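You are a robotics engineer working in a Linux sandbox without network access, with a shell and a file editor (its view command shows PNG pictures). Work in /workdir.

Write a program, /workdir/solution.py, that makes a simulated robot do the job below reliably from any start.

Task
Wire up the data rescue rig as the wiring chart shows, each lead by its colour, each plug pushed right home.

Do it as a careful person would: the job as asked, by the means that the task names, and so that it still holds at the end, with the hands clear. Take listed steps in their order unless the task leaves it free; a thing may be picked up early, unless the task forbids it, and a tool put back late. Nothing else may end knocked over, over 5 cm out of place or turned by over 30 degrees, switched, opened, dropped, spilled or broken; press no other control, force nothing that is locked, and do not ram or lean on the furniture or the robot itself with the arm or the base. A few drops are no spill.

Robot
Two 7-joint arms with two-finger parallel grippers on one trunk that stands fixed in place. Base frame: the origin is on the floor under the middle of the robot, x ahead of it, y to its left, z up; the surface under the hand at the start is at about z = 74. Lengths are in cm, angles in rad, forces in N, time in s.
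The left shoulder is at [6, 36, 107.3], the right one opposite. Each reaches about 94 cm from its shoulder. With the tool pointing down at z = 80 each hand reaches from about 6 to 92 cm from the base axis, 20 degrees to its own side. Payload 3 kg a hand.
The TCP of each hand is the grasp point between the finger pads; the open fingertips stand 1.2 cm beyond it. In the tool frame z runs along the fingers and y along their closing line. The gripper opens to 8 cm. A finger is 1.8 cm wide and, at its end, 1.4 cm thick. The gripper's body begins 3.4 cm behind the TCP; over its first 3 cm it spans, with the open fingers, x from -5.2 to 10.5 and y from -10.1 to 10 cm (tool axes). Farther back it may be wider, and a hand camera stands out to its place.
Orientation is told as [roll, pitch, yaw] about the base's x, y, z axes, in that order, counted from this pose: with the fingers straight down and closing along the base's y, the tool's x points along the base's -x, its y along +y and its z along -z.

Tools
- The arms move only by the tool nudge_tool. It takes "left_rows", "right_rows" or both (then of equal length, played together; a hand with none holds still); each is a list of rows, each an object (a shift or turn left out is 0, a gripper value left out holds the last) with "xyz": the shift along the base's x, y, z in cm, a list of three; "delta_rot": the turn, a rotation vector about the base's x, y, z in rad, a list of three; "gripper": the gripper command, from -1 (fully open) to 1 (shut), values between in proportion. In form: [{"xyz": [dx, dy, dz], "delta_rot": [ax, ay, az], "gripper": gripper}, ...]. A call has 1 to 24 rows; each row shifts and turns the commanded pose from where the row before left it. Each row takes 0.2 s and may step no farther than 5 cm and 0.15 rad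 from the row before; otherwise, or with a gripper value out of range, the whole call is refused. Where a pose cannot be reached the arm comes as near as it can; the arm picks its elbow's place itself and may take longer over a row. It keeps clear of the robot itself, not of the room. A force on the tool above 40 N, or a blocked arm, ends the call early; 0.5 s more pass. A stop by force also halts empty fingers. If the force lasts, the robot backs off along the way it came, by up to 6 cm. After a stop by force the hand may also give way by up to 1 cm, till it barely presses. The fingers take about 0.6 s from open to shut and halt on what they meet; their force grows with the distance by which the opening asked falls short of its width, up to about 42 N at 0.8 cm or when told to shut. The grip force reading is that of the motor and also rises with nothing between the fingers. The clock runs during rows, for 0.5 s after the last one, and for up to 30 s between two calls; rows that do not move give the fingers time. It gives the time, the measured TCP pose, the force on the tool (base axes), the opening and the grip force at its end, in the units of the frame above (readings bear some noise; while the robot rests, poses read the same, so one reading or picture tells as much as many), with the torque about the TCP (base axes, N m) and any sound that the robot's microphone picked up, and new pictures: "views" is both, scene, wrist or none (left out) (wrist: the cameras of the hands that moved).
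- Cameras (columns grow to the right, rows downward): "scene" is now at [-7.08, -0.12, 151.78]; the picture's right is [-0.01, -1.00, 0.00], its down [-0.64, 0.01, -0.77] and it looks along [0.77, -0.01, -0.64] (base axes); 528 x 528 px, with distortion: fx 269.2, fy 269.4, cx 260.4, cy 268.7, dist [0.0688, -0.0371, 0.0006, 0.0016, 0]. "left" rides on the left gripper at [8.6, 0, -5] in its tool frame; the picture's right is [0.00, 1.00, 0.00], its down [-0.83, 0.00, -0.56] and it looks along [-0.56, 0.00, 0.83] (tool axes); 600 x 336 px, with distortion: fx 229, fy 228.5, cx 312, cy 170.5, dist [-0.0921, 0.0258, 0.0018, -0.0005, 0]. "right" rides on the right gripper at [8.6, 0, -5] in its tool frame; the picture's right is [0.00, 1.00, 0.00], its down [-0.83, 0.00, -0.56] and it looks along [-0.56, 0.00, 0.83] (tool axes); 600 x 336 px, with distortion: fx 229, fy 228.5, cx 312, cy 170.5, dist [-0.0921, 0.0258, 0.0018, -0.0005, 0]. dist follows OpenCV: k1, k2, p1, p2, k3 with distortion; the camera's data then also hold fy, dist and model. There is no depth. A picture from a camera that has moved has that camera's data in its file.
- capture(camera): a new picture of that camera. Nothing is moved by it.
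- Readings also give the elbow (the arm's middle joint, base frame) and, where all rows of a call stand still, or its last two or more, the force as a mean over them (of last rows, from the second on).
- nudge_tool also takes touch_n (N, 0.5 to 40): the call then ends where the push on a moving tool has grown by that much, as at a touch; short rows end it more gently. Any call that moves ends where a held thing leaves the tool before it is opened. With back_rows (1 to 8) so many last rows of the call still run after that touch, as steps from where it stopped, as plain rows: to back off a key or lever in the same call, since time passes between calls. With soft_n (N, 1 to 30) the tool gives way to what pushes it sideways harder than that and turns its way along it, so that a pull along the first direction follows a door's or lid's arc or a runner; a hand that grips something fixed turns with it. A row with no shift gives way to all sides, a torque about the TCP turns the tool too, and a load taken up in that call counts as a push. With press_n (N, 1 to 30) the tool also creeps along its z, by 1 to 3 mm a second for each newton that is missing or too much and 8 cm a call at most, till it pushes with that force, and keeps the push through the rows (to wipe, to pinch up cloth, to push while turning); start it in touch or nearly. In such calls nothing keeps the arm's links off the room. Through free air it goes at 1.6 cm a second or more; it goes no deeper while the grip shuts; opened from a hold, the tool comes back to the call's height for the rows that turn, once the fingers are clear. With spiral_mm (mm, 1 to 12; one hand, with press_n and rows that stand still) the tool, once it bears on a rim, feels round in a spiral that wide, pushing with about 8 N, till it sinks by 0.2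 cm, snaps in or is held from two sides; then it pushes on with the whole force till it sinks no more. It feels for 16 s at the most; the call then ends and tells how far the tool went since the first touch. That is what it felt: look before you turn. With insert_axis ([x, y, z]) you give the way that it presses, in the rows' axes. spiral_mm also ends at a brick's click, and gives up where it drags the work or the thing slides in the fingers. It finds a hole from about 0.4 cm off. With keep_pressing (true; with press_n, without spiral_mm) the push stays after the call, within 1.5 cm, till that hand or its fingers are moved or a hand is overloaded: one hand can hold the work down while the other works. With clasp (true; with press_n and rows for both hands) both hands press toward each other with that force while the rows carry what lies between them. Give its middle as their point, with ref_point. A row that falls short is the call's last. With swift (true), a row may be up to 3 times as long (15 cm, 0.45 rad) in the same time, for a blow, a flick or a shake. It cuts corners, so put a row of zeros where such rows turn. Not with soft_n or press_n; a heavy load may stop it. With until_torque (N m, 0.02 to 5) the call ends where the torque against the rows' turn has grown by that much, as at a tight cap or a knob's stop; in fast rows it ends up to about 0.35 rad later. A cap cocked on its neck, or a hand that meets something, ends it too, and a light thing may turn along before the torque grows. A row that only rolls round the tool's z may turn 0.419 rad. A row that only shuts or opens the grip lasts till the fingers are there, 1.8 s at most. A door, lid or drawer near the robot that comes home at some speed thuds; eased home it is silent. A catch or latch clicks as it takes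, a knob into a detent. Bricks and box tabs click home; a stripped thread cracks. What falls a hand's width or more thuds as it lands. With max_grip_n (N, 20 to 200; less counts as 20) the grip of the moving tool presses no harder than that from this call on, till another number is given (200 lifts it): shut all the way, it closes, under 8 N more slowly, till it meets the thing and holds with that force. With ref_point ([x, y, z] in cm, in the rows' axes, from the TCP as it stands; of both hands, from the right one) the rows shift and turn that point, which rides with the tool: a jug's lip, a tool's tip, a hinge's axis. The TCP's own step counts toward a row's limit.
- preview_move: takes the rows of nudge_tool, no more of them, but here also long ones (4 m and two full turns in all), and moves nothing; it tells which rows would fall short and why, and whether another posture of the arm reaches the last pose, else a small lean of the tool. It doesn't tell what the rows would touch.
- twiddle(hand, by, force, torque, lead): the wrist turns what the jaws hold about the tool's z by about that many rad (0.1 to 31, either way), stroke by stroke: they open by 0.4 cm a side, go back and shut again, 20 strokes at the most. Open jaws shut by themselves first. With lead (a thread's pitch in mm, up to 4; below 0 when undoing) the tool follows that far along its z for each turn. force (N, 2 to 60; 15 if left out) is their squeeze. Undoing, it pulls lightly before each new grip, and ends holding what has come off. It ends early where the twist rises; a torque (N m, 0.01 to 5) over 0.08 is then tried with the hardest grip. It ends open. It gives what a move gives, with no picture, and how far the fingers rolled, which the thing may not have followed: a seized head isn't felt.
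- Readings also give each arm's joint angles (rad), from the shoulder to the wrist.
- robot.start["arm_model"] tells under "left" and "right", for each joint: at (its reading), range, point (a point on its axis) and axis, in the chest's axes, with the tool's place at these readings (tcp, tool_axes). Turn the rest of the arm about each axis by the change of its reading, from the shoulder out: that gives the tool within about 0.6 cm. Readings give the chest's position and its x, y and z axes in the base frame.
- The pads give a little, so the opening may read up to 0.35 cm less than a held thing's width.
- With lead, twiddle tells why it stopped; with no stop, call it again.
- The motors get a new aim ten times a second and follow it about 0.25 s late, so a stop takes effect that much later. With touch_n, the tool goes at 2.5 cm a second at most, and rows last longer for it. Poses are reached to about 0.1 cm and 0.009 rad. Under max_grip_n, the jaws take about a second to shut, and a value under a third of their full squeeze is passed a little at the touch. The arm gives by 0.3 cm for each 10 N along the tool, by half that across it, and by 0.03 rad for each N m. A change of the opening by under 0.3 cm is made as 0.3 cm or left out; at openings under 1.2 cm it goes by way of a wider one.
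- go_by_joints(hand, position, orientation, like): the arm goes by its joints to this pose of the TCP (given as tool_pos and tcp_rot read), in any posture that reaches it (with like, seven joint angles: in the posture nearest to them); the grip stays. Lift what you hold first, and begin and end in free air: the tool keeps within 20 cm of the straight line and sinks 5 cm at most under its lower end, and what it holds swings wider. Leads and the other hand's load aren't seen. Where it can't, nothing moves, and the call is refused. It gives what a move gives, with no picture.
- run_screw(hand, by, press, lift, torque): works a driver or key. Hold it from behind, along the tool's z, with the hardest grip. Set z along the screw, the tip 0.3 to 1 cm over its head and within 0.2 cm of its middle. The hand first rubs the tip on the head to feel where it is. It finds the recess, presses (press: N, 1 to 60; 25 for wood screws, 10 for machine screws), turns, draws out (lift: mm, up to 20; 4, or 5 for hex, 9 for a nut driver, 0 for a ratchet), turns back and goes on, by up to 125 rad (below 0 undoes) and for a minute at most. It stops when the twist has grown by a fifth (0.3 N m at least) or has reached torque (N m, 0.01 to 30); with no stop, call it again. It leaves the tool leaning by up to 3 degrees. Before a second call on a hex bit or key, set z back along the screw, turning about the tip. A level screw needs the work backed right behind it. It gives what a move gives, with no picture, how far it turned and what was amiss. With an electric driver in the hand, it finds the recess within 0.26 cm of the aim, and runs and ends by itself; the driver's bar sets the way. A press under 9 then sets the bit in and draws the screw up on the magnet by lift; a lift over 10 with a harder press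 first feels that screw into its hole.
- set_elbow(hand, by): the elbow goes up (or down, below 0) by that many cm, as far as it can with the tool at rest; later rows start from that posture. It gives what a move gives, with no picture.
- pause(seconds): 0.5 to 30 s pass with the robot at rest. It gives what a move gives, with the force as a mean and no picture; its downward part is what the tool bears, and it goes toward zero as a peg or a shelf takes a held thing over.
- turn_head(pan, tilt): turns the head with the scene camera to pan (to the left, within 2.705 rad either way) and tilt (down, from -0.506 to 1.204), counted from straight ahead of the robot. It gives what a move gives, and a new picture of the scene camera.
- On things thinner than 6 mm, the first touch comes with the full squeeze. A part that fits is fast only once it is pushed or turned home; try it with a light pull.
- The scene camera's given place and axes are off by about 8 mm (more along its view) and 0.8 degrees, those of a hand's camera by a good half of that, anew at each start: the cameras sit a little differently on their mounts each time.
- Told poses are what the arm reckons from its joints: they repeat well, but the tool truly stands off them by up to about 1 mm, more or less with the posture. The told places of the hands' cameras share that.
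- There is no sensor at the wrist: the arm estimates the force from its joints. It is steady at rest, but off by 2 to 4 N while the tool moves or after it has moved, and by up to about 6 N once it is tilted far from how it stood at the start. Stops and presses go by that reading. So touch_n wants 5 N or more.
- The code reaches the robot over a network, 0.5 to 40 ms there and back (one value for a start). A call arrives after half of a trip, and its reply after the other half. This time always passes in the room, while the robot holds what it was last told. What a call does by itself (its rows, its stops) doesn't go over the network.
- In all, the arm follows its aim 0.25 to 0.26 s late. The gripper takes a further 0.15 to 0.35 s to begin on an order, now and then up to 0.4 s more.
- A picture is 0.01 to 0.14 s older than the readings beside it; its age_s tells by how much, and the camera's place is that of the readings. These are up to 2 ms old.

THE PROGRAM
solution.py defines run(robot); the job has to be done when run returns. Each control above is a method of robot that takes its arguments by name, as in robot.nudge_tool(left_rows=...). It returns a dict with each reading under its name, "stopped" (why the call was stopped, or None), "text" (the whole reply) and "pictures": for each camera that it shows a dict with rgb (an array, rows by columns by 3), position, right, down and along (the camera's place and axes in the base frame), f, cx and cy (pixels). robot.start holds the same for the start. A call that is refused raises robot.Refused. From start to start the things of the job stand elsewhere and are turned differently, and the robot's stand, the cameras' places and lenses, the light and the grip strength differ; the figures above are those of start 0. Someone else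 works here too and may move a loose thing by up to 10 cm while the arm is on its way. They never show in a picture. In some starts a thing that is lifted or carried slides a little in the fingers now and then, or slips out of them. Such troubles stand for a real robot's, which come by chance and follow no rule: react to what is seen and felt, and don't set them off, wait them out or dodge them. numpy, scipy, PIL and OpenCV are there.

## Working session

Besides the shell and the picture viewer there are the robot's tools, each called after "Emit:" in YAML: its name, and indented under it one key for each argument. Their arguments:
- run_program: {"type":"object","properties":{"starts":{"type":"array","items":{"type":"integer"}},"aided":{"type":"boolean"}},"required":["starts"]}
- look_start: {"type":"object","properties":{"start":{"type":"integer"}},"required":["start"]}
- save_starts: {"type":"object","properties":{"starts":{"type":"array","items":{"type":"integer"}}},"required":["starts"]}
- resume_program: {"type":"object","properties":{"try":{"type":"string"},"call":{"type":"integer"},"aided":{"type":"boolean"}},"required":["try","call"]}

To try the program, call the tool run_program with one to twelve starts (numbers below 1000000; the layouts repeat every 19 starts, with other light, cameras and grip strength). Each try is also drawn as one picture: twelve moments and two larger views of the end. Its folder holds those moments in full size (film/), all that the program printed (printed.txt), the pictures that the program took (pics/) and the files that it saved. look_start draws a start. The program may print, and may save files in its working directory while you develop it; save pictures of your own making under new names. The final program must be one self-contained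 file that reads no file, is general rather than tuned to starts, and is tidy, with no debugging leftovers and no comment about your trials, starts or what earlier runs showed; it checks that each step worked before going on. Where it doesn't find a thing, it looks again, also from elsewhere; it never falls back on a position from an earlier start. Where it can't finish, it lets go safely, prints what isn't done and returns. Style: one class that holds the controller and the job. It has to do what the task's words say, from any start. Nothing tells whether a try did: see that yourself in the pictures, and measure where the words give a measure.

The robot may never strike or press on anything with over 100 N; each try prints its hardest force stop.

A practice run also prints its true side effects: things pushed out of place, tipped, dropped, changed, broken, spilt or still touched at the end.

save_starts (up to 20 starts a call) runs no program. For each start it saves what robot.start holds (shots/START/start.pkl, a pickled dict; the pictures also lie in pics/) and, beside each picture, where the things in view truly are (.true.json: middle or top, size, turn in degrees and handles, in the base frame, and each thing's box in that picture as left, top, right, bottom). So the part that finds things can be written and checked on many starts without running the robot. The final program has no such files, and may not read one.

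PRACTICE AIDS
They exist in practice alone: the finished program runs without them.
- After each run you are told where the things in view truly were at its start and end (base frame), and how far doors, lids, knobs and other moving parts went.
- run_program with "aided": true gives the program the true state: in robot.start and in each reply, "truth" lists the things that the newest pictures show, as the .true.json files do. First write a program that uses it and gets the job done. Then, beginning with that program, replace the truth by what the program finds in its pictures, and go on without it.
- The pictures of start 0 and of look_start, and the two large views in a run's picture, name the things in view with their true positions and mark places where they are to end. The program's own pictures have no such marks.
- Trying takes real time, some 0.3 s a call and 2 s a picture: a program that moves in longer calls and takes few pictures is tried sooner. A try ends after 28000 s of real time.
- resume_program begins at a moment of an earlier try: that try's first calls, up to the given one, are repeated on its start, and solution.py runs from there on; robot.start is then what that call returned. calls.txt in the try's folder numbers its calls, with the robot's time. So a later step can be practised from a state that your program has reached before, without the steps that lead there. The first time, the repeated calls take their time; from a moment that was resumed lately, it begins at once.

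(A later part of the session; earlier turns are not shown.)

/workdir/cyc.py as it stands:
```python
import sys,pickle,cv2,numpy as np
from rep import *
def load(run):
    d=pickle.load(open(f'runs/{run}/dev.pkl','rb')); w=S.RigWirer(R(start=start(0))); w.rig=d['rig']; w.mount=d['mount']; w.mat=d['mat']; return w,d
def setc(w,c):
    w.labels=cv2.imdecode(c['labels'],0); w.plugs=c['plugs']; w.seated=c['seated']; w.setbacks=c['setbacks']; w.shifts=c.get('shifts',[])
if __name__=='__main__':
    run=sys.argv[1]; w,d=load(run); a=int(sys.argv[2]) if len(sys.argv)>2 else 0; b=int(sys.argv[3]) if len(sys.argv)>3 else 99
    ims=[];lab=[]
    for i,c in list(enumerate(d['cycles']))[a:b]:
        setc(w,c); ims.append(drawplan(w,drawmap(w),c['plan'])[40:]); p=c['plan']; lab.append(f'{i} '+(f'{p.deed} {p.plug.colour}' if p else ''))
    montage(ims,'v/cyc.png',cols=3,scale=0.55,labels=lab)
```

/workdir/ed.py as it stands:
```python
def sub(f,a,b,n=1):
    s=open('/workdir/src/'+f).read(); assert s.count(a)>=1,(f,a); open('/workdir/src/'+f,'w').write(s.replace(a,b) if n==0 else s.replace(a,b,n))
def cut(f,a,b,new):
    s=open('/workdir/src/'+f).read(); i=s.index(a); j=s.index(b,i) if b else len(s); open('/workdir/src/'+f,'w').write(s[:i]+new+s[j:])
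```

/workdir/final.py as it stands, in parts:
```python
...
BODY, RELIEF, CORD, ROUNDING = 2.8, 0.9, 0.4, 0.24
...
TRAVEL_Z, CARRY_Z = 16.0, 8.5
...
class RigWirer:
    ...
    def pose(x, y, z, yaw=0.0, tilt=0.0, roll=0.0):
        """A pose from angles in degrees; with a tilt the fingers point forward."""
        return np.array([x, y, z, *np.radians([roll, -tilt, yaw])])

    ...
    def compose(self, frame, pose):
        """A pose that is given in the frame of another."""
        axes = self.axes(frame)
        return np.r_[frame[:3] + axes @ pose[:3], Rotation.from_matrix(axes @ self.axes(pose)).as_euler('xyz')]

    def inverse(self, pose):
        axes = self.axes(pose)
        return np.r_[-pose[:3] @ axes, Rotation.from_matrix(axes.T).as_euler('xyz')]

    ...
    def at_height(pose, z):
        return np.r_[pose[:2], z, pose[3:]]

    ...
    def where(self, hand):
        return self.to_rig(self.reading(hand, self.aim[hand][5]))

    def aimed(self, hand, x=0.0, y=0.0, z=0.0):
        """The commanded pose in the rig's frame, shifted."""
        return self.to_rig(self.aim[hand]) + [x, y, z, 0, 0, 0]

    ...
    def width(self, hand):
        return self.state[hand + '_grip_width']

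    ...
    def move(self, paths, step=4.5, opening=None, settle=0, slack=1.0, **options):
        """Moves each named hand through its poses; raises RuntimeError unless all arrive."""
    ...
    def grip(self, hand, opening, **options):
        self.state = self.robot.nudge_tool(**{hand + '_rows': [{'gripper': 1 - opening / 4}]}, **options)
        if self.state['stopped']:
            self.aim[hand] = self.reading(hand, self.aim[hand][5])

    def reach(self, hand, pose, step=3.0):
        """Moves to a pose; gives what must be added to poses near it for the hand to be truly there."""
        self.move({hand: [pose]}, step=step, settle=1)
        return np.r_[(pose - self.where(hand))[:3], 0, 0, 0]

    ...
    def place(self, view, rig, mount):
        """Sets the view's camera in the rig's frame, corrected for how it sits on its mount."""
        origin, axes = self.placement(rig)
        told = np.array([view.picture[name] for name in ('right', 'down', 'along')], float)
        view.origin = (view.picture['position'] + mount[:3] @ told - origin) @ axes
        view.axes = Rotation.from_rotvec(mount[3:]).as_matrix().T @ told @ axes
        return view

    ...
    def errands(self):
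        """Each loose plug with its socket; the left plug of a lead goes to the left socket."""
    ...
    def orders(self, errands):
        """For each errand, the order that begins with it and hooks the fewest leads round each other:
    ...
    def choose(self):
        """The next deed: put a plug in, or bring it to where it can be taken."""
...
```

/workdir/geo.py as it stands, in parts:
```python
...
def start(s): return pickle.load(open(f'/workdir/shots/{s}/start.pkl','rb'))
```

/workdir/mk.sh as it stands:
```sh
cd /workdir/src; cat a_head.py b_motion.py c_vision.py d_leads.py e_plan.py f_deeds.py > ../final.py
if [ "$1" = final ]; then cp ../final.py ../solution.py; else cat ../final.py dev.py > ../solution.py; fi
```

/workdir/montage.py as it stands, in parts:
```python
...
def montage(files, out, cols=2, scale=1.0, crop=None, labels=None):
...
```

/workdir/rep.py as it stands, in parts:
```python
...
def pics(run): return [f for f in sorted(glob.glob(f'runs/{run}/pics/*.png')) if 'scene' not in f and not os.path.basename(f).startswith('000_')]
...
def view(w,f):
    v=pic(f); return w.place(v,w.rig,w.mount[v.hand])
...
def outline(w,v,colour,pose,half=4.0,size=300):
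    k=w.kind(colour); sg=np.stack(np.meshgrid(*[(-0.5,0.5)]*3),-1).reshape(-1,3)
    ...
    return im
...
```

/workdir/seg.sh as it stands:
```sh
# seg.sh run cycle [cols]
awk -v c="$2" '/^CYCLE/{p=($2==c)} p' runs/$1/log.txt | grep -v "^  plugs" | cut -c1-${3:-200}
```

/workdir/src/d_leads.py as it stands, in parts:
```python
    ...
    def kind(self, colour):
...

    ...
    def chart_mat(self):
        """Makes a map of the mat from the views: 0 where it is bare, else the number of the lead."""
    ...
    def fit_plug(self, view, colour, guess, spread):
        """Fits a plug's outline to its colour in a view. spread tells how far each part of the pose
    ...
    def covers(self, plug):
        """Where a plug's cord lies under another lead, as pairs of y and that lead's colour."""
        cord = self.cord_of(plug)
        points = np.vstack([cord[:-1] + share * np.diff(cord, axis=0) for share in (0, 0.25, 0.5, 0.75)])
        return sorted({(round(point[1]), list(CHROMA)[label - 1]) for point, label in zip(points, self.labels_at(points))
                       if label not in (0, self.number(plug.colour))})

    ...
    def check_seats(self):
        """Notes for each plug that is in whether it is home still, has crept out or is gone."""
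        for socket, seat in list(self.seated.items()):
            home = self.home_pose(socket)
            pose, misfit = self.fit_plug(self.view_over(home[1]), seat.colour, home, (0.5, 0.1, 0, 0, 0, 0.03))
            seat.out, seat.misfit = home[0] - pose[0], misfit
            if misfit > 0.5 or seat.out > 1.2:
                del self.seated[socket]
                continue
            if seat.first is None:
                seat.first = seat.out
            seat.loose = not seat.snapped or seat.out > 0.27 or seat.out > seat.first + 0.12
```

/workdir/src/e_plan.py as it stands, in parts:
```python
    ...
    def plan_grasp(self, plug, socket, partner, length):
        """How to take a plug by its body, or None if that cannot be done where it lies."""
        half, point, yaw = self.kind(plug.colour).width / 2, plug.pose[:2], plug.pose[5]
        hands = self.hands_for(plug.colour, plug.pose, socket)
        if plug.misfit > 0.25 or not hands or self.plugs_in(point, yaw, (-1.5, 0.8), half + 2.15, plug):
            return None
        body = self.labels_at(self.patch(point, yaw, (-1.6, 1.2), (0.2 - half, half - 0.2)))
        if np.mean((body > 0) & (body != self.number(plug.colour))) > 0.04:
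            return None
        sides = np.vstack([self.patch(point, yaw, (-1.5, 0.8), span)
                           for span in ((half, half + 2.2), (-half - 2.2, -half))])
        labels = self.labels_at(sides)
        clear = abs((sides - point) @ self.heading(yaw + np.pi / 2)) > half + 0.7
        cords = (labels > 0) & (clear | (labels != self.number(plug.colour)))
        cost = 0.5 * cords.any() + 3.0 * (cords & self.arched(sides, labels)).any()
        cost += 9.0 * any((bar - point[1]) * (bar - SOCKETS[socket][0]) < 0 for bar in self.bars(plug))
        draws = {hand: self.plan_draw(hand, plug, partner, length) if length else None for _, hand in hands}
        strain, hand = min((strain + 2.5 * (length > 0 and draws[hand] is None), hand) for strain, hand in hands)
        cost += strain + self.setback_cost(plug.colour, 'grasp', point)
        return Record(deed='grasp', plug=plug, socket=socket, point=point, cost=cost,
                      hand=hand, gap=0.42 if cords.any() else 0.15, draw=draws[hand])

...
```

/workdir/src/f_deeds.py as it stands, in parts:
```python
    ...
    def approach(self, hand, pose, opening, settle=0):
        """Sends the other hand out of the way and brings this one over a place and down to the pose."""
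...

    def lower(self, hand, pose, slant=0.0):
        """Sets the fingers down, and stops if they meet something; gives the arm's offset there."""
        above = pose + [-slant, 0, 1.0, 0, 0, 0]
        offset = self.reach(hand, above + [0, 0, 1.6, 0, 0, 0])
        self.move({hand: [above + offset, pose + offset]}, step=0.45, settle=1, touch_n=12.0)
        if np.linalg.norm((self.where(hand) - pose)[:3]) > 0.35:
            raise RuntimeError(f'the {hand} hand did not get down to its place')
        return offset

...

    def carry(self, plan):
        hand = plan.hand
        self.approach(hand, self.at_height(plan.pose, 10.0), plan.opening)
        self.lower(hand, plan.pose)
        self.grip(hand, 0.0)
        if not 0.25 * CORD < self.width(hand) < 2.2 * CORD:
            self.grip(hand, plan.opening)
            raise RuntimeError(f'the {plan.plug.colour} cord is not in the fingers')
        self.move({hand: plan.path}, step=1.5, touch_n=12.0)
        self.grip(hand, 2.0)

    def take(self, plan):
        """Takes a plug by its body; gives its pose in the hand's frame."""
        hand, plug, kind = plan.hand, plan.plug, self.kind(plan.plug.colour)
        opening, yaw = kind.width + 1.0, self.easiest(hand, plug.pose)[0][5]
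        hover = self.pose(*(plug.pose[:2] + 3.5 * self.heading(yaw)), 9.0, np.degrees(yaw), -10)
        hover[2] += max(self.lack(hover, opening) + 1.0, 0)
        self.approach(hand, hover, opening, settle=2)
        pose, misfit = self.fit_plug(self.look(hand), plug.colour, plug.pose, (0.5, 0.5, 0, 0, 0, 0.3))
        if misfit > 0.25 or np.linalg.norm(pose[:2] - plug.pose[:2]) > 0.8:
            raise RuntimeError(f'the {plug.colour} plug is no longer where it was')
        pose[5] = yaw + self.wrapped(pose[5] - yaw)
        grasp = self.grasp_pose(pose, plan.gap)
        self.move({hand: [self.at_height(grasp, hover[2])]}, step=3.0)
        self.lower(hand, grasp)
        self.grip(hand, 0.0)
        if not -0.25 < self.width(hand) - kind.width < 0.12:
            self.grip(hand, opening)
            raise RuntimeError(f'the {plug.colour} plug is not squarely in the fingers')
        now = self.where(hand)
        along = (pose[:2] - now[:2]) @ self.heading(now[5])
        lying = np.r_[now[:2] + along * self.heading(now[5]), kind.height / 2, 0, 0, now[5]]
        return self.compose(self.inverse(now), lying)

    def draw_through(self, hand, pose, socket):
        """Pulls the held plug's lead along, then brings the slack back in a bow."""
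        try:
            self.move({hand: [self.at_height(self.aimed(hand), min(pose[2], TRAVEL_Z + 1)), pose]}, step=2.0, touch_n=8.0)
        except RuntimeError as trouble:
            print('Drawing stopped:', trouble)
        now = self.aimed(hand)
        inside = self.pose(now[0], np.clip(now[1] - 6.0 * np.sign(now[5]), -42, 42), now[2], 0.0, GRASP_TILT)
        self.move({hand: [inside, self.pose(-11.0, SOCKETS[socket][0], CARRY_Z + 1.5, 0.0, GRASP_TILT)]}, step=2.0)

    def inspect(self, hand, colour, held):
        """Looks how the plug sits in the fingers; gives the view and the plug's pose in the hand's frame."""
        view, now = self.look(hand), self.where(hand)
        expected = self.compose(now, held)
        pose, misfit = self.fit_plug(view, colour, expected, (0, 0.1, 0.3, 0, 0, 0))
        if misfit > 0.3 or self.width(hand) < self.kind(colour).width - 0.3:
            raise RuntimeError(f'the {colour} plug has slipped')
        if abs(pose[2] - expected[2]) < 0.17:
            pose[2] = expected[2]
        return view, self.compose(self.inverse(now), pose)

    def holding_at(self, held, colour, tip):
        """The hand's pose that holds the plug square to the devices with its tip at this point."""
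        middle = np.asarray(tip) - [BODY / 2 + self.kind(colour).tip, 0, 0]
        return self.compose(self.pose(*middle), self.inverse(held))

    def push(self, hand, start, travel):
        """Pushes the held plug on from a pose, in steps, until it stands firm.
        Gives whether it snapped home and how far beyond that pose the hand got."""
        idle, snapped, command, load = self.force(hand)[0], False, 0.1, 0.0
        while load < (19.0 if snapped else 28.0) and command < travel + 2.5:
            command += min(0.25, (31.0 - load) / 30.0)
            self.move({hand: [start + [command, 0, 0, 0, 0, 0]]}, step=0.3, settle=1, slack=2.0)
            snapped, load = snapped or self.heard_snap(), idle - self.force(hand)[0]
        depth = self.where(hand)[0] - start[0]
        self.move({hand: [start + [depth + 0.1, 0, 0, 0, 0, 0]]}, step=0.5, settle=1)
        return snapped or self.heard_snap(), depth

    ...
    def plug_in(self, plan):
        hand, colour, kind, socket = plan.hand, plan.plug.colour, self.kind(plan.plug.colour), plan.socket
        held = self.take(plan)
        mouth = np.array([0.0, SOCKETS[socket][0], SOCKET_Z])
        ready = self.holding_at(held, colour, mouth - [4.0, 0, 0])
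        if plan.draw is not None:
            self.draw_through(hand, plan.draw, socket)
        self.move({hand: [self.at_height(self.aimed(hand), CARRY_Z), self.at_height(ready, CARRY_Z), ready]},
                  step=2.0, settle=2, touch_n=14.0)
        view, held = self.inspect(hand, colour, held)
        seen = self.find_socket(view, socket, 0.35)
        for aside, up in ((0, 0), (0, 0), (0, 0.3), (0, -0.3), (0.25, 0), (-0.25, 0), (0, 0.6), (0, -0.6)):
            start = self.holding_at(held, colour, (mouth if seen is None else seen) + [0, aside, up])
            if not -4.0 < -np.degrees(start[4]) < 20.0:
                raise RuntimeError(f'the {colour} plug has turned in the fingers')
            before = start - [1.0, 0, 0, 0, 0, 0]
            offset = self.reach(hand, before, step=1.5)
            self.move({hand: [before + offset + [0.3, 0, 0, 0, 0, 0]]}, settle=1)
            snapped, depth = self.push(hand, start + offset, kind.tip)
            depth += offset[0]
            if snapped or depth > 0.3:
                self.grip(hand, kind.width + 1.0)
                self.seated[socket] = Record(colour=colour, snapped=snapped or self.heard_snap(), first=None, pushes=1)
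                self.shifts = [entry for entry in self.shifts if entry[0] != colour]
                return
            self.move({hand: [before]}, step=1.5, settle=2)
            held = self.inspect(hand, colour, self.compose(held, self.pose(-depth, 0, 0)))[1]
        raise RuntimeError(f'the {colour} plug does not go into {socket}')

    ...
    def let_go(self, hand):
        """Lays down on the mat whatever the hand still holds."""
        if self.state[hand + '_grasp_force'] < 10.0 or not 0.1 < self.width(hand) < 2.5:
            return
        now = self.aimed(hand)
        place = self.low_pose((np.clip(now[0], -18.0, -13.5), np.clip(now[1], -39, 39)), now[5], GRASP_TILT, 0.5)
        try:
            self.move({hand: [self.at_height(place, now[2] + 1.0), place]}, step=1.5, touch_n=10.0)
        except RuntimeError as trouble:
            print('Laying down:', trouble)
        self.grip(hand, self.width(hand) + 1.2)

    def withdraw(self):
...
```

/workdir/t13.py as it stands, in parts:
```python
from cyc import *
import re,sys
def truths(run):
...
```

View /workdir/v/cyc.png

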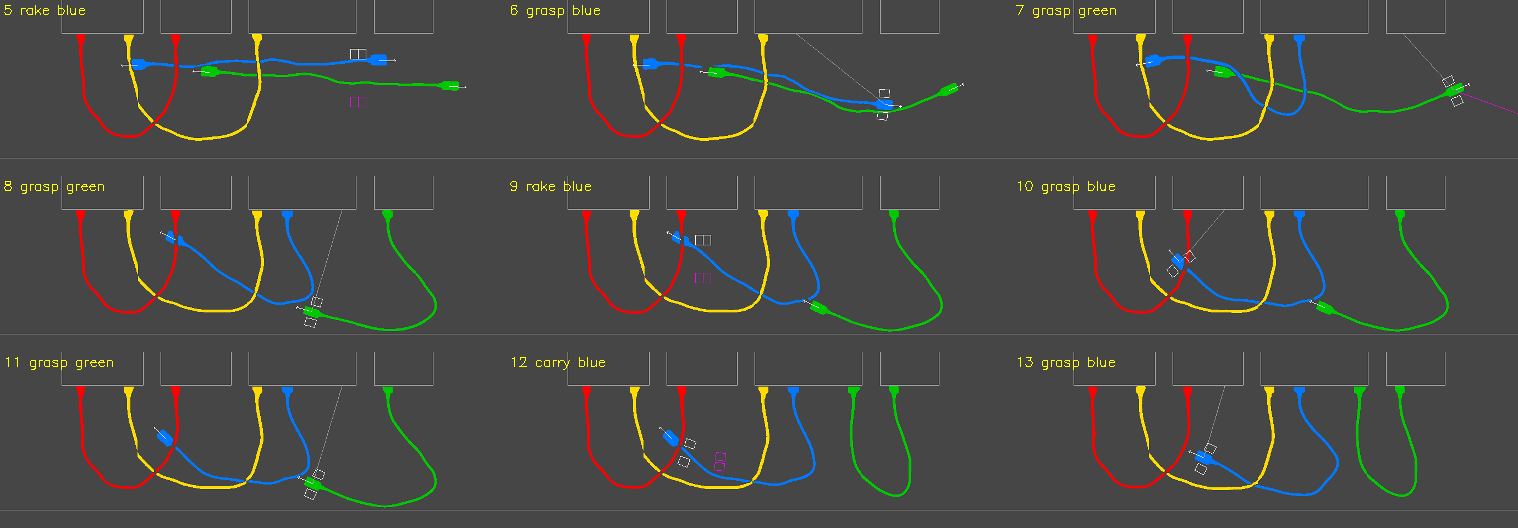

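```bash
cd /workdir && cat > t14.py <<'EOF'
from cyc import *
run=sys.argv[1]; w,d=load(run); F=pics(run); c=d['cycles'][int(sys.argv[2])]; setc(w,c); w.views=[view(w,f) for f in F[c['pic']:c['pic']+4]]
w.chart_mat(); E=w.errands(); O=w.orders(E)
for k,((q,s),o) in enumerate(zip(E,O)): print(q.colour,q.pose[:2].round(1),s,round(o[0],1),{a:round(float(b),1) for a,b in o[1].items()},w.covers(q))
p=w.choose(); print(p.deed,p.plug.colour,p.plug.pose[:2],round(p.cost,1),getattr(p,'draw',None))
EOF
python t14.py 012_start2 6; python cyc.py 012_start6 5 14
```

```text
blue [-13.1 -24. ] cloner SOURCE 2.8 {3: 19.3, 2: 0.0, 1: 11.0, 0: 0.0} [(-2, 'yellow'), (13, 'red')]
blue [-5.8 19. ] dock DATA 7.2 {3: 19.3, 2: 0.0, 0: 0.0, 1: 11.0} [(-2, 'yellow'), (13, 'red')]
green [-10.4 -35.5] store LAN 8.0 {1: 11.0, 0: 11.8, 3: 13.7, 2: 0.0} [(-2, 'yellow')]
green [-7.4  6.7] cloner LAN 12.2 {1: 11.0, 0: 11.8, 2: 0.0, 3: 13.7} [(-2, 'yellow')]
grasp blue [-13.073 -23.994] 0.6 [-16.    -31.     10.506   0.     -0.105  -1.571]
```

View /workdir/v/cyc.png

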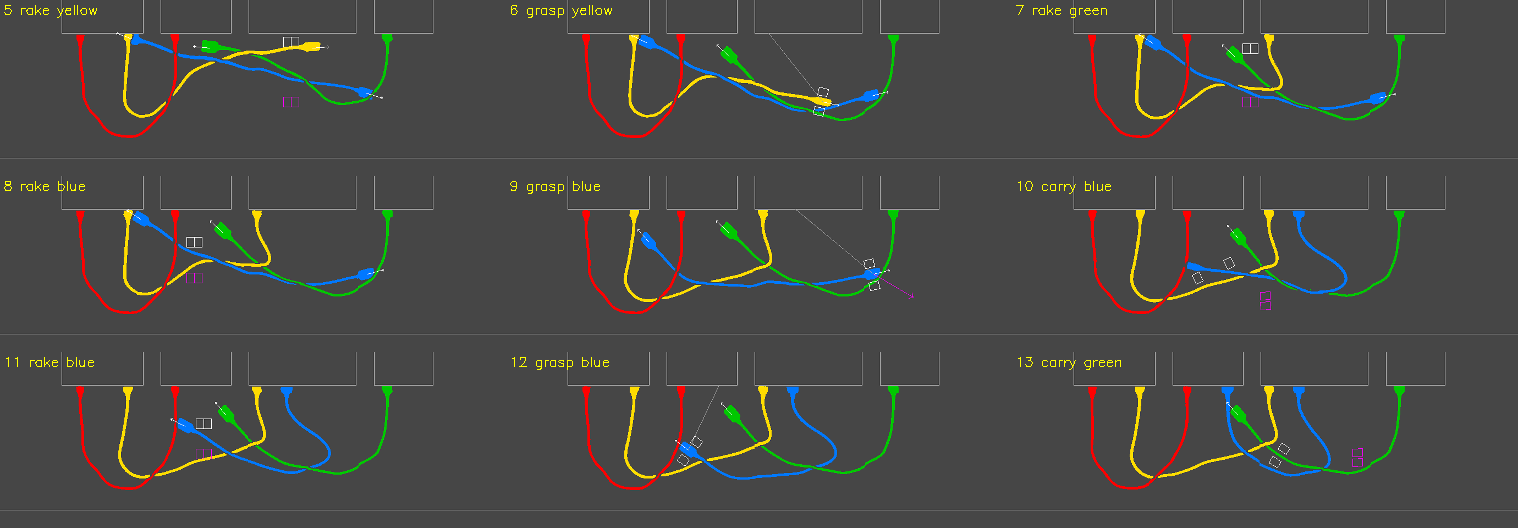

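```bash
cd /workdir && grep -A2 "^CYCLE 6 " runs/012_start2/log.txt | cut -c1-330; bash seg.sh 012_start7 3 230 | sed -n 2,8p;  bash seg.sh 012_start8 4 230 | sed -n 2,8p; bash seg.sh 012_start5 5 250 | grep -v "^     [0-9]"; bash seg.sh 012_start5 6 190 | cut -c1-150 | head -32; python cyc.py 012_start5 3 9
```

```text
CYCLE 6 t 230.9 pic 42 cpu 0.3 seats r-0.10/0.15 y-0.03/0.10 y-0.00/0.10 r-0.00/0.12
  plugs [('b', -5.8, 18.9, 91.6, 0.07), ('b', -13.1, -24.0, -95.3, 0.12), ('g', -10.4, -35.5, -66.4, 0.09), ('g', -7.4, 6.7, 83.7, 0.09)]
  PLAN grasp blue [-13.07 -23.99   0.5    0.     0.   -95.32] cost 0.6 {'socket': 'cloner SOURCE', 'hand': 'left', 'gap': 0.42, 'draw': None}
  PLAN rake yellow [ -2.98 -13.07   0.6    0.     0.   -84.64] cost 6.1 {'hand': 'right', 'pose': array([ -2.  ,  -9.27,   1.48,   0.  , -22.  ,   0.  ]), 'end': array([-12.52,  -9.27,   1.37,   0.  , -10.  ,   0.  ])}
     152.0 left [-26.51  62.01  30.09  -0.23   0.11  -0.06] lag [-0.12 -0.11 -0.09] F [ 3. -2.  0.] 8.01 [-0.3 -0.5 -0.3  2.6 -0.1  1.  -0.5]  
     154.3 right [ -2.34  -9.5    9.96   0.29 -22.12  -0.23] lag [-0.06  0.23  0.04] F [-1.  3. -1.] 0.0 [ 0.7  0.5 -0.3  2.3 -0.3  0.1  0.7]  
     155.5 right [ -2.34  -9.56   4.03   0.23 -22.    -0.23] lag [-0.06  0.29  0.05] F [-0.  1. -0.] 0.0 [ 0.7  0.6 -0.3  2.2 -0.2 -0.   0.7]  
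     157.6 right [ -2.11  -9.23   1.53   0.23 -22.    -0.23] lag [ 0.05  0.26 -0.  ] F [-2. -1.  2.] 0.0 [ 0.7  0.7 -0.3  2.2 -0.2 -0.1  0.7]  
     160.0 right [ -5.97  -9.23   1.54   0.11 -17.59  -0.12] lag [0. 0. 0.] F [ 1.  1. -2.] 0.0 [ 0.6  0.6 -0.2  2.3 -0.2 -0.   0.7]  stopped in row 5 (right hand): the force on the tool changed by as much as was asked; the comman
  TROUBLE stopped in row 5 (right hand): the force on the tool changed by as much as was asked; the commanded pose now lies on the row's line, as far along as the tool got
  PLAN rake blue [ -1.29 -25.32   0.5    0.     0.   -83.07] cost 7.8 {'hand': 'right', 'pose': array([ -1.73, -15.84,   1.48,   0.  , -22.  ,   0.  ]), 'end': array([-12.52, -15.84,   1.37,   0.  , -10.  ,   0.  ])}
     199.3 left [-26.73  57.04  29.93   0.06   0.11  -0.17] lag [ 0.13 -0.01  0.07] F [ 1.  0. -0.] 8.0 [ 0.2 -0.7 -0.8  2.6 -0.5  1.1 -0.2]  
     201.7 right [ -1.99 -15.68  10.17   0.23 -21.89   0.12] lag [-0.14 -0.16 -0.17] F [-1. -1. -1.] 0.0 [ 0.6  0.5 -0.3  2.3 -0.2  0.1  0.6]  
     202.8 right [ -1.98 -15.71   4.31   0.23 -21.89   0.12] lag [-0.15 -0.13 -0.23] F [-0. -1.  1.] 0.0 [ 0.6  0.6 -0.3  2.2 -0.2 -0.1  0.6]  
     205.2 right [ -1.73 -15.87   1.52   0.23 -21.89   0.12] lag [-0.15 -0.1  -0.27] F [-2. -2.  4.] 0.0 [ 0.6  0.7 -0.3  2.2 -0.2 -0.1  0.6]  
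     206.8 right [ -3.53 -15.82   1.5    0.06 -19.88   0.12] lag [0. 0. 0.] F [ 1. -0.  3.] 0.0 [ 0.6  0.7 -0.3  2.3 -0.2 -0.1  0.6]  stopped in row 3 (right hand): the force on the tool changed by as much as was asked; the comman
  TROUBLE stopped in row 3 (right hand): the force on the tool changed by as much as was asked; the commanded pose now lies on the row's line, as far along as the tool got
CYCLE 5 t 219.4 pic 38 cpu 0.3 seats g-0.06/0.11 g-0.12/0.08 y0.03/0.08 r0.04/0.11
  PLAN rake yellow [ -4.85 -11.05   0.6    0.     0.   -89.34] cost 6.1 {'hand': 'right', 'pose': array([ -3.37,  -7.36,   1.43,   0.  , -16.  ,   0.  ]), 'end': array([-12.52,  -7.36,   1.37,   0.  , -10.  ,   0.  ])}
   again store LAN {'colour': 'green', 'snapped': True, 'first': np.float64(-0.05557851580729767), 'pushes': 1, 'out': np.float64(0.0810561614563825), 'misfit': np.float64(0.11106144618780764), 'loose': np.True_}
     grip right 1.42 32.7  
   push (False, np.float64(-0.18784630631846455))
     grip right 2.51 0.1  
CYCLE 6 t 262.6 pic 46 cpu 0.0 seats g0.01/0.10 g-0.11/0.08 y-0.01/0.08 r-0.02/0.11
  PLAN grasp yellow [-12.31 -11.43   0.6    0.     0.   -84.03] cost 1.6 {'socket': 'cloner 19 V', 'hand': 'right', 'gap': 0.42, 'draw': None}
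     266.6 left [-26.29  62.12  30.14  -0.11   0.23  -0.2 ] lag [-0.13 -0.06 -0.14] F [2. 1. 1.] 7.99 [ 0.3 -0.8 -0.9  2.6 -0.6  1.2 -0.1]  
     270.3 right [-12.18 -14.89   8.96   0.    10.03 -84.08] lag [ 0.23 -0.02  0.04] F [1. 0. 0.] 2.15 [0.3 0.3 0.1 2.5 0.4 0.4 1.4]  
   fit pic 50 yellow guess [-12.31 -11.43   0.6    0.     0.   -84.03] -> [-12.39 -11.48   0.6    0.     0.   -83.34] 0.18
      true [-12.32 -11.46   0.8    0.     0.   -85.08] [74.0, 75.6]
     271.5 right [-12.68 -11.09   8.96   0.17  -5.9  -83.56] lag [ 0.25 -0.04  0.04] F [ 0. -2.  1.] 2.15 [ 0.6  0.3 -0.2  2.4 -0.1  0.5  2. ]  
     272.6 right [-12.62 -11.11   4.27   0.11  -5.9  -83.51] lag [ 0.19 -0.02  0.04] F [1. 0. 1.] 2.15 [ 0.7  0.4 -0.2  2.4 -0.   0.4  1.9]  
     274.7 right [-12.44 -11.11   1.73   0.11  -5.9  -83.51] lag [ 0.21 -0.04  0.02] F [1. 0. 2.] 2.15 [ 0.8  0.5 -0.3  2.4  0.2  0.3  1.8]  
     grip right 1.12 33.5  
     285.1 right [-6.95 -2.77  4.32  0.23 -6.02 -0.2 ] lag [ 0.28 -0.03  0.01] F [-0. -0.  2.] 1.12 [ 0.5  0.6 -0.   2.2 -0.1  0.3  0.6]  
   fit pic 51 yellow guess [-6.58 -2.77  3.19  0.11 -0.11 -0.19] -> [-6.58 -2.81  3.42  0.11 -0.11 -0.19] 0.19
      true [-6.61 -2.77  3.5   0.    8.   86.92] [76.5, 78.4]
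   socket cloner 19 V [0. 0. 0.]
     286.5 right [-3.91 -2.74  4.08  0.23 -6.02 -0.2 ] lag [ 0.24 -0.02  0.02] F [-1.  1.  1.] 1.12 [ 0.5  0.6 -0.   2.  -0.1  0.4  0.6]  
     287.4 right [-3.38 -2.76  4.1   0.23 -5.9  -0.08] lag [ 0.25 -0.02  0.02] F [-1.  1.  1.] 1.12 [ 0.5  0.6 -0.   2.  -0.1  0.4  0.6]  
     288.9 right [-2.51 -2.77  4.06  0.11 -5.84 -0.08] lag [ 0.43 -0.02  0.06] F [-4.  0.  1.] 1.12 [ 0.5  0.6 -0.   2.  -0.1  0.4  0.6]  
     289.9 right [-2.35 -2.76  3.82  0.11 -5.5  -0.08] lag [ 0.52 -0.03  0.3 ] F [-5.  1. -3.] 1.12 [ 0.5  0.7 -0.   2.  -0.1  0.4  0.5]  
     290.8 right [-2.2  -2.78  3.81  0.   -5.39 -0.08] lag [ 0.62 -0.01  0.31] F [-9.  0. -2.] 1.12 [ 0.5  0.7 -0.   2.  -0.1  0.4  0.5]  
     291.7 right [-2.15 -2.77  3.8   0.   -5.27 -0.08] lag [ 0.82 -0.02  0.32] F [-14.  -1.  -0.] 1.12 [ 0.5  0.7 -0.   2.  -0.1  0.4  0.5]  
     292.6 right [-2.08 -2.76  3.83 -0.11 -5.1  -0.08] lag [ 1.   -0.03  0.29] F [-20.  -2.   2.] 1.12 [ 0.5  0.7 -0.   2.  -0.1  0.4  0.5]  
     293.5 right [-2.01 -2.77  3.85 -0.11 -4.98  0.03] lag [ 1.18 -0.02  0.27] F [-25.  -3.   3.] 1.12 [ 0.5  0.7 -0.   2.  -0.1  0.4  0.5]  
     294.4 right [-1.96 -2.77  3.85 -0.23 -4.98 -0.08] lag [ 1.36 -0.02  0.27] F [-30.  -4.   6.] 1.12 [ 0.5  0.7 -0.   2.  -0.1  0.4  0.5]  
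     295.7 right [-1.98 -2.78  3.83  0.17 -5.61 -0.08] lag [ 0.12 -0.01  0.29] F [ 4.  2. -6.] 1.12 [ 0.5  0.7 -0.   2.  -0.1  0.4  0.5]  
   push (False, np.float64(0.471006270990576))
     grip right 2.21 0.0  
     299.0 right [-2.14 -2.7  16.04  0.17 -6.13 -0.08] lag [ 0.28 -0.09 -0.04] F [ 1.  0. -0.] 2.21 [ 0.5  0.4 -0.   2.  -0.1  0.6  0.5]  
   again cloner 19 V {'colour': 'yellow', 'snapped': False, 'first': np.float64(0.3996620806353284), 'pushes': 1, 'out': np.float64(0.3996620806353284
     307.3 left [-26.26  62.04  30.18  -0.4    0.29  -0.49] lag [-0.16  0.02 -0.18] F [ 1. -0.  2.] 7.99 [ 0.4 -0.8 -0.9  2.6 -0.7  1.2 -0.1]  
     309.6 right [-2.43 -2.66  9.99  0.   -6.02  0.03] lag [ 0.28 -0.14  0.01] F [2. 2. 3.] 2.18 [ 0.5  0.5  0.   2.  -0.1  0.5  0.6]  
     310.7 right [-2.41 -2.75  6.57  0.11 -6.02  0.03] lag [ 0.26 -0.05  0.02] F [ 0. -1.  1.] 2.18 [ 0.5  0.6  0.   2.  -0.1  0.4  0.6]  
     312.8 right [-2.09 -2.82  3.94  0.11 -6.02  0.03] lag [ 0.2  -0.04  0.07] F [1. 0. 2.] 2.18 [ 0.5  0.7 -0.   2.  -0.1  0.4  0.6]  
```

View /workdir/v/cyc.png

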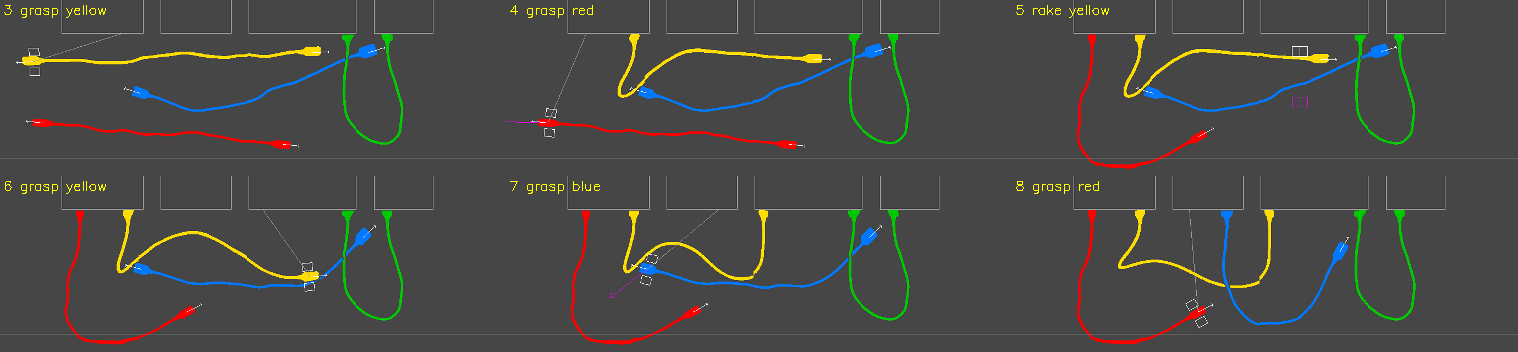

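```bash
cd /workdir && for a in "2 8" "2 11" "3 6" "3 7" "3 12" "3 13" "7 11" "7 12" "7 13" "7 14" "8 10" "8 11" "8 12" "8 13"; do set -- $a; echo "== $a: $(bash seg.sh 012_start$1 $2 200 | grep "PLAN\|true\|grip" | head -3 | cut -c1-75 | tr -s ' ' | tr '\n' ' ')"; done
cat > /tmp/t.py <<'EOF'
from cyc import *
w,d=load('012_start2'); F=pics('012_start2'); c=d['cycles'][6]; setc(w,c); w.views=[view(w,f) for f in F[c['pic']:c['pic']+4]]
E=w.errands(); O=w.orders(E)
for k,((q,s),o) in enumerate(zip(E,O)): print(q.colour,q.pose[:2].round(1),s,round(o[0],1),{a:round(float(b),1) for a,b in o[1].items()},w.covers(q),len(q.cord))
ims=[]
for run,ns in (('012_start2',(8,11)),('012_start3',(6,7,13)),('012_start7',(11,12,14)),('012_start8',(10,11,13))):
    w,d=load(run); F=pics(run)
    for ci in ns:
        n=d['cycles'][ci]['pic']+4; f=[f for f in d['fits'] if f[0]==n][0]; ims.append(outline(w,view(w,F[n]),f[1],f[3],half=3.5,size=240))
montage(ims,'v/a.png',cols=6)
EOF
PYTHONPATH=. python /tmp/t.py
```

```text
== 2 8:  PLAN grasp green [-18.67 -11.68 0.65 0. 0. 73.19] cost 0.5 {'s  true [-18.55 -11.48 0.7 0. 0. 60.95] [74.0, 75.5]  grip right 1.22 37.8  
== 2 11:  PLAN grasp green [-17.91 -11.89 0.65 0. 0. 66.52] cost 3.0 {'s  true [-17.75 -11.68 0.8 0. 0. 65.95] [74.0, 75.5]  grip right 1.41 38.2  
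== 3 6:  PLAN grasp green [-10.32 -11.4 0.65 0. 0. 52.16] cost 0.0 {'s  true [-10.14 -11.39 0.7 0. 0. 42.9 ] [74.0, 75.5]  grip right 1.24 40.3  
== 3 7:  PLAN grasp green [-10.45 -11.26 0.65 0. 0. 50.82] cost 3.0 {'s  true [-10.34 -11.29 0.7 0. 0. 35.9 ] [74.0, 75.5]  grip right 1.24 40.0  
== 3 12:  PLAN carry green [-10.55 -11.16 0.65 0. 0. 50.82] cost 3.9 {'h  grip right 0.23 39.7   grip right 2.03 0.1  
== 3 13:  PLAN grasp green [-13.37 -12.31 0.65 0. 0. 57.89] cost 0.0 {'s  true [-13.24 -12.29 0.6 0. 0. 57.9 ] [74.0, 75.3]  grip right 1.42 40.1  
== 7 11:  PLAN grasp green [-13.6 -11.05 0.65 0. 0. 58.43] cost 0.0 {'s  true [-13.46 -10.89 0.7 0. 0. 48.05] [74.0, 75.5]  grip right 1.23 38.0  
== 7 12:  PLAN grasp green [-13.59 -11.01 0.65 0. 0. 56.9 ] cost 3.0 {'s  true [-13.46 -10.89 0.8 0. 0. 57.05] [74.0, 75.6]  grip right 1.23 37.8  
== 7 13:  PLAN carry green [-13.64 -10.98 0.65 0. 0. 55.88] cost 3.9 {'h  grip right 0.22 38.3   grip right 2.02 0.1  
== 7 14:  PLAN grasp green [-12.87 -14.32 0.65 0. 0. 51.28] cost 0.0 {'s  true [-12.66 -14.19 0.6 0. 0. 52.05] [74.0, 75.3]  grip right 1.43 38.3  
== 8 10:  PLAN grasp green [-10.49 -11.49 0.65 0. 0. 53.32] cost 0.0 {'s  true [-10.4 -11.27 0.7 0. 0. 44. ] [74.0, 75.5]  grip right 1.22 32.2  
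== 8 11:  PLAN grasp green [-10.49 -11.46 0.65 0. 0. 52.73] cost 3.0 {'s  true [-10.5 -11.27 0.7 0. 0. 44. ] [74.0, 75.5]  grip right 1.22 32.1  
== 8 12:  PLAN carry green [-10.49 -11.51 0.65 0. 0. 52.17] cost 3.9 {'h  grip right 0.23 32.1   grip right 2.05 0.1  
== 8 13:  PLAN grasp green [-12.83 -12.76 0.65 0. 0. 57.24] cost 0.0 {'s  true [-12.8 -12.47 0.6 0. 0. 58. ] [74.0, 75.3]  grip right 1.43 32.3  Traceback (most recent call last):
  File "/tmp/t.py", line 1, in <module>
    from cyc import *
  File "/workdir/cyc.py", line 1, in <module>
    import sys,pickle,cv2,numpy as np
ModuleNotFoundError: No module named 'cv2'
```

View /workdir/v/a.png

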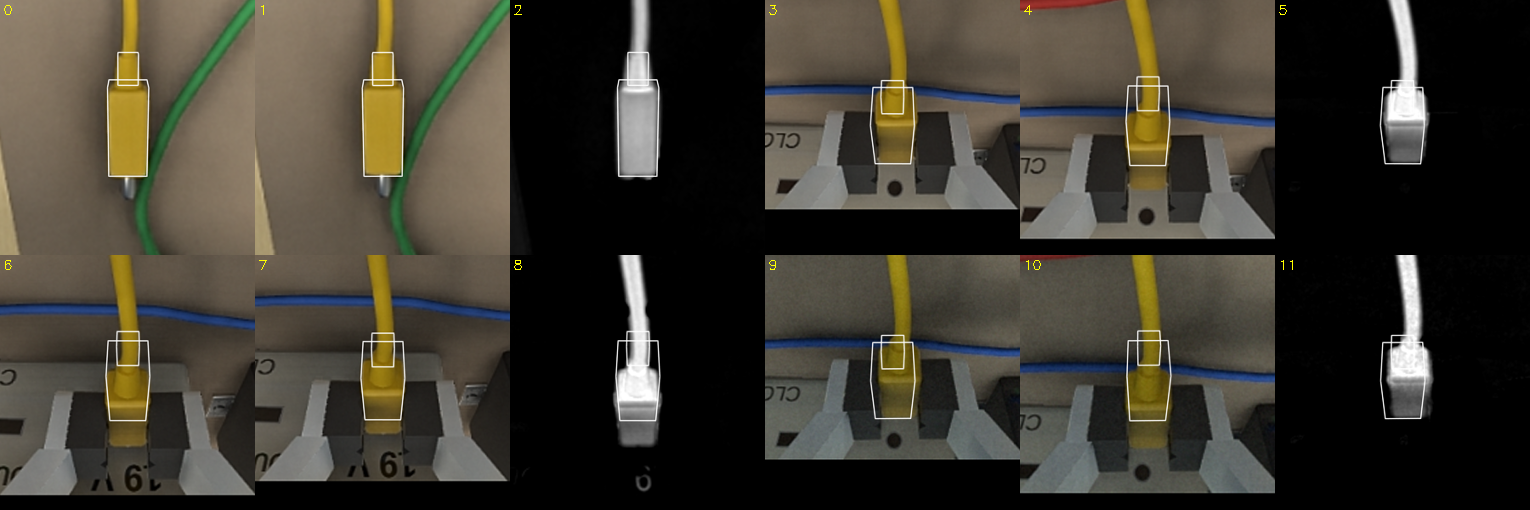

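```bash
cd /workdir && cp /tmp/t.py t15.py && python t15.py
```

```text
blue [-13.1 -24. ] cloner SOURCE 1.7 {3: 19.3, 2: 0.0, 1: 0.0, 0: 0.0} [(-2, 'yellow'), (13, 'red')] 88
blue [-5.8 18.9] dock DATA 1.7 {3: 19.3, 2: 0.0, 0: 0.0, 1: 0.0} [(-2, 'yellow')] 88
green [-10.4 -35.5] store LAN 2.5 {0: 11.8, 1: 0.0, 3: 13.7, 2: 0.0} [(-2, 'yellow')] 89
green [-7.4  6.7] cloner LAN 6.7 {0: 11.8, 1: 0.0, 2: 0.0, 3: 13.7} [(-2, 'yellow')] 90
```

View /workdir/v/a.png

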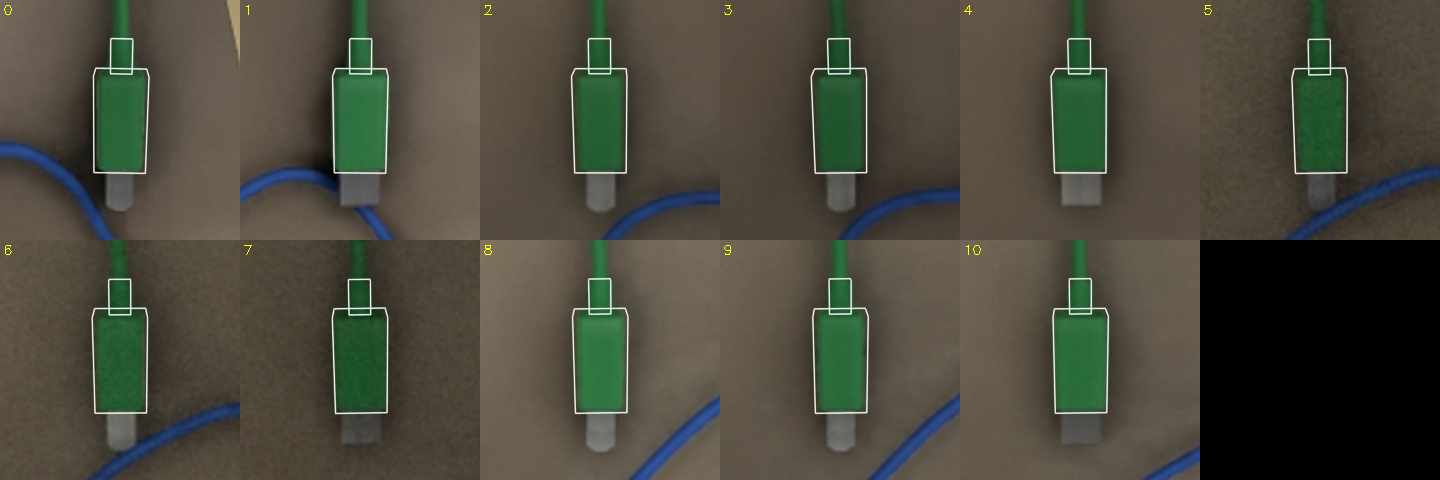

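```bash
cd /workdir && cat > t16.py <<'EOF'
from cyc import *
from t13 import truths
for sp in (0.1,0.03):
  E=[]
  for run in sorted(os.path.basename(r) for r in glob.glob('runs/012*')):
    w,d=load(run); F=pics(run); T=truths(run)
    for n,col,g,p,mis,spread in d['fits']:
        if n not in T or spread[0]: continue
        v=view(w,F[n]); q,m=w.fit_plug(v,col,g,(0,0.1,0.3,0,sp,0)); t=T[n]
        E.append((q[2]-t[2],np.degrees(q[4]),t[4],np.degrees(g[4]),'rybg'.index(col[0])))
        if abs(t[4])>2 or abs(E[-1][1])>5: print(run,n,col,np.round(E[-1],2))
  E=np.array(E)
  for k in range(4): e=E[E[:,4]==k]; print(sp,k,len(e),e.mean(0).round(2)[:4],e.std(0).round(2)[:4])
EOF
python t16.py
```

```text
012_start1 67 blue [-0.02  2.22 -4.    0.11  2.  ]
012_start5 51 yellow [-0.11 -9.3   8.   -0.11  1.  ]
0.1 0 16 [ 0.03 -0.01  0.   -0.02] [0.08 0.94 0.35 0.14]
0.1 1 22 [ 0.03 -0.5   0.5   0.1 ] [0.08 2.54 1.7  0.15]
0.1 2 16 [ 0.01 -0.83 -0.56  0.07] [0.04 1.4  1.17 0.15]
0.1 3 16 [-0.    0.35  0.44  0.04] [0.04 1.13 0.93 0.14]
012_start1 67 blue [-0.02  2.2  -4.    0.11  2.  ]
012_start5 51 yellow [-0.11 -9.14  8.   -0.11  1.  ]
0.03 0 16 [ 0.03  0.01  0.   -0.02] [0.08 0.92 0.35 0.14]
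0.03 1 22 [ 0.03 -0.44  0.5   0.1 ] [0.08 2.37 1.7  0.15]
0.03 2 16 [ 0.01 -0.81 -0.56  0.07] [0.04 1.38 1.17 0.15]
0.03 3 16 [-0.    0.35  0.44  0.04] [0.04 1.11 0.93 0.14]
```

```bash
cd /workdir && cat > e1.py <<'EOF'
from ed import *
sub('f_deeds.py',"(0, 0.1, 0.3, 0, 0, 0))","(0, 0.1, 0.3, 0, 0.1, 0))")
sub('f_deeds.py',"""        if abs(pose[2] - expected[2]) < 0.17:
            pose[2] = expected[2]""","""        if abs(pose[2] - expected[2]) < 0.17 and abs(pose[4] - expected[4]) < 0.07:
            pose[2:] = expected[2:]""")
cut('f_deeds.py',"    def holding_at(","    def push(",'''    def holding_at(self, held, colour, tip):
        """The hand's pose that holds the plug square to the devices with its tip at this point."""
        pitch = np.clip(0.0, held[4] - np.radians(15), held[4])
        if abs(pitch) > np.radians(8):
            raise RuntimeError(f'the {colour} plug has turned in the fingers')
        plug = self.compose(np.r_[tip, 0, pitch, 0], self.pose(-BODY / 2 - self.kind(colour).tip, 0, 0))
        return self.compose(plug, self.inverse(held))

''')
sub('f_deeds.py',"""            if not -4.0 < -np.degrees(start[4]) < 20.0:
                raise RuntimeError(f'the {colour} plug has turned in the fingers')
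""","")
cut('f_deeds.py',"    def lower(","    def carry(",'''    def feel(self, hand, poses, step, force):
        """Moves until the hand meets something; True if it went all the way."""
        try:
            self.move({hand: poses}, step=step, touch_n=force)
        except RuntimeError:
            return False
        return True

    def lower(self, hand, pose, slant=0.0):
        """Sets the fingers down, and stops if they meet something; gives the arm's offset there."""
        offset = self.reach(hand, pose + [-slant, 0, 2.6, 0, 0, 0])
        heights = (2.1, 1.6, 1.2, 0.85, 0.55, 0.35, 0.2, 0.1, 0.0, 0.0)
        self.feel(hand, [pose + offset + [-slant * min(z, 1), 0, z, 0, 0, 0] for z in heights], 0.6, 12.0)
        if np.linalg.norm((self.where(hand) - pose)[:3]) > 0.35:
            raise RuntimeError(f'the {hand} hand did not get down to its place')
        return offset

    def rake(self, plan):
        hand = plan.hand
        self.approach(hand, self.at_height(plan.pose - [0.4, 0, 0, 0, 0, 0], 10.0), 0.0)
        end = plan.end + self.lower(hand, plan.pose, slant=0.4)
        for _ in range(3):
            if self.feel(hand, [end], 1.0, 15.0):
                break
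            self.move({hand: [self.aimed(hand, z=0.1)]})
            end[2] += 0.1
        self.move({hand: [self.aimed(hand, 0.6, 0, 0.1), self.aimed(hand, 0.6, 0, 3.0)]}, step=1.5)

''')
sub('f_deeds.py',"""        if not -0.25 < self.width(hand) - kind.width < 0.12:
            self.grip(hand, opening)
""","""        if kind.height < kind.width and abs(self.width(hand) + 0.08 - kind.height) < 0.08:
            self.move({hand: [self.aimed(hand, z=1.2)]}, step=0.6)
            self.grip(hand, opening)
            raise RuntimeError(f'the {plug.colour} plug stood on its edge')
        if not -0.2 < self.width(hand) - kind.width < 0.12:
            self.grip(hand, opening)
""")
sub('f_deeds.py',"""        try:
            self.move({hand: [self.at_height(self.aimed(hand), min(pose[2], TRAVEL_Z + 1)), pose]}, step=2.0, touch_n=8.0)
        except RuntimeError as trouble:
            print('Drawing stopped:', trouble)
""","""        self.feel(hand, [self.at_height(self.aimed(hand), min(pose[2], TRAVEL_Z + 1)), pose], 2.0, 8.0)
""")
sub('f_deeds.py',"""        try:
            self.move({hand: [self.at_height(place, now[2] + 1.0), place]}, step=1.5, touch_n=10.0)
        except RuntimeError as trouble:
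            print('Laying down:', trouble)
""","""        self.feel(hand, [self.at_height(place, now[2] + 1.0)], 1.5, 10.0)
        self.feel(hand, [self.at_height(self.aimed(hand), place[2])], 1.5, 10.0)
""")
sub('d_leads.py',"for share in (0, 0.25, 0.5, 0.75)])","for share in np.arange(0, 1, 0.07)])")
sub('e_plan.py',"cost = 0.5 * cords.any() + 3.0 * (cords","cost = 0.5 * cords.any() + 6.0 * (cords")
sub('d_leads.py',"seat.first + 0.12","seat.first + 0.15")
EOF
python e1.py; bash mk.sh; python t14.py 012_start2 6 | tail -1; grep -h "grip" runs/012*/log.txt | awk '$4>15{print $3}' | sort -n | uniq -c | tr '\n' ' ' | tr -s ' '
```

```text
grasp blue [-13.073 -23.994] 0.6 [-16.    -31.     10.506   0.     -0.105  -1.571]
 1 0.0 1 0.2 4 0.22 2 0.23 1 0.26 1 0.27 2 0.29 3 0.31 2 1.09 16 1.1 10 1.12 9 1.13 3 1.22 2 1.23 2 1.24 4 1.4 3 1.41 7 1.42 2 1.43 1 1.44 1 1.57 3 1.58 1 1.59 3 1.6 4 1.61 2 1.63 1 1.64 1 1.68 
```

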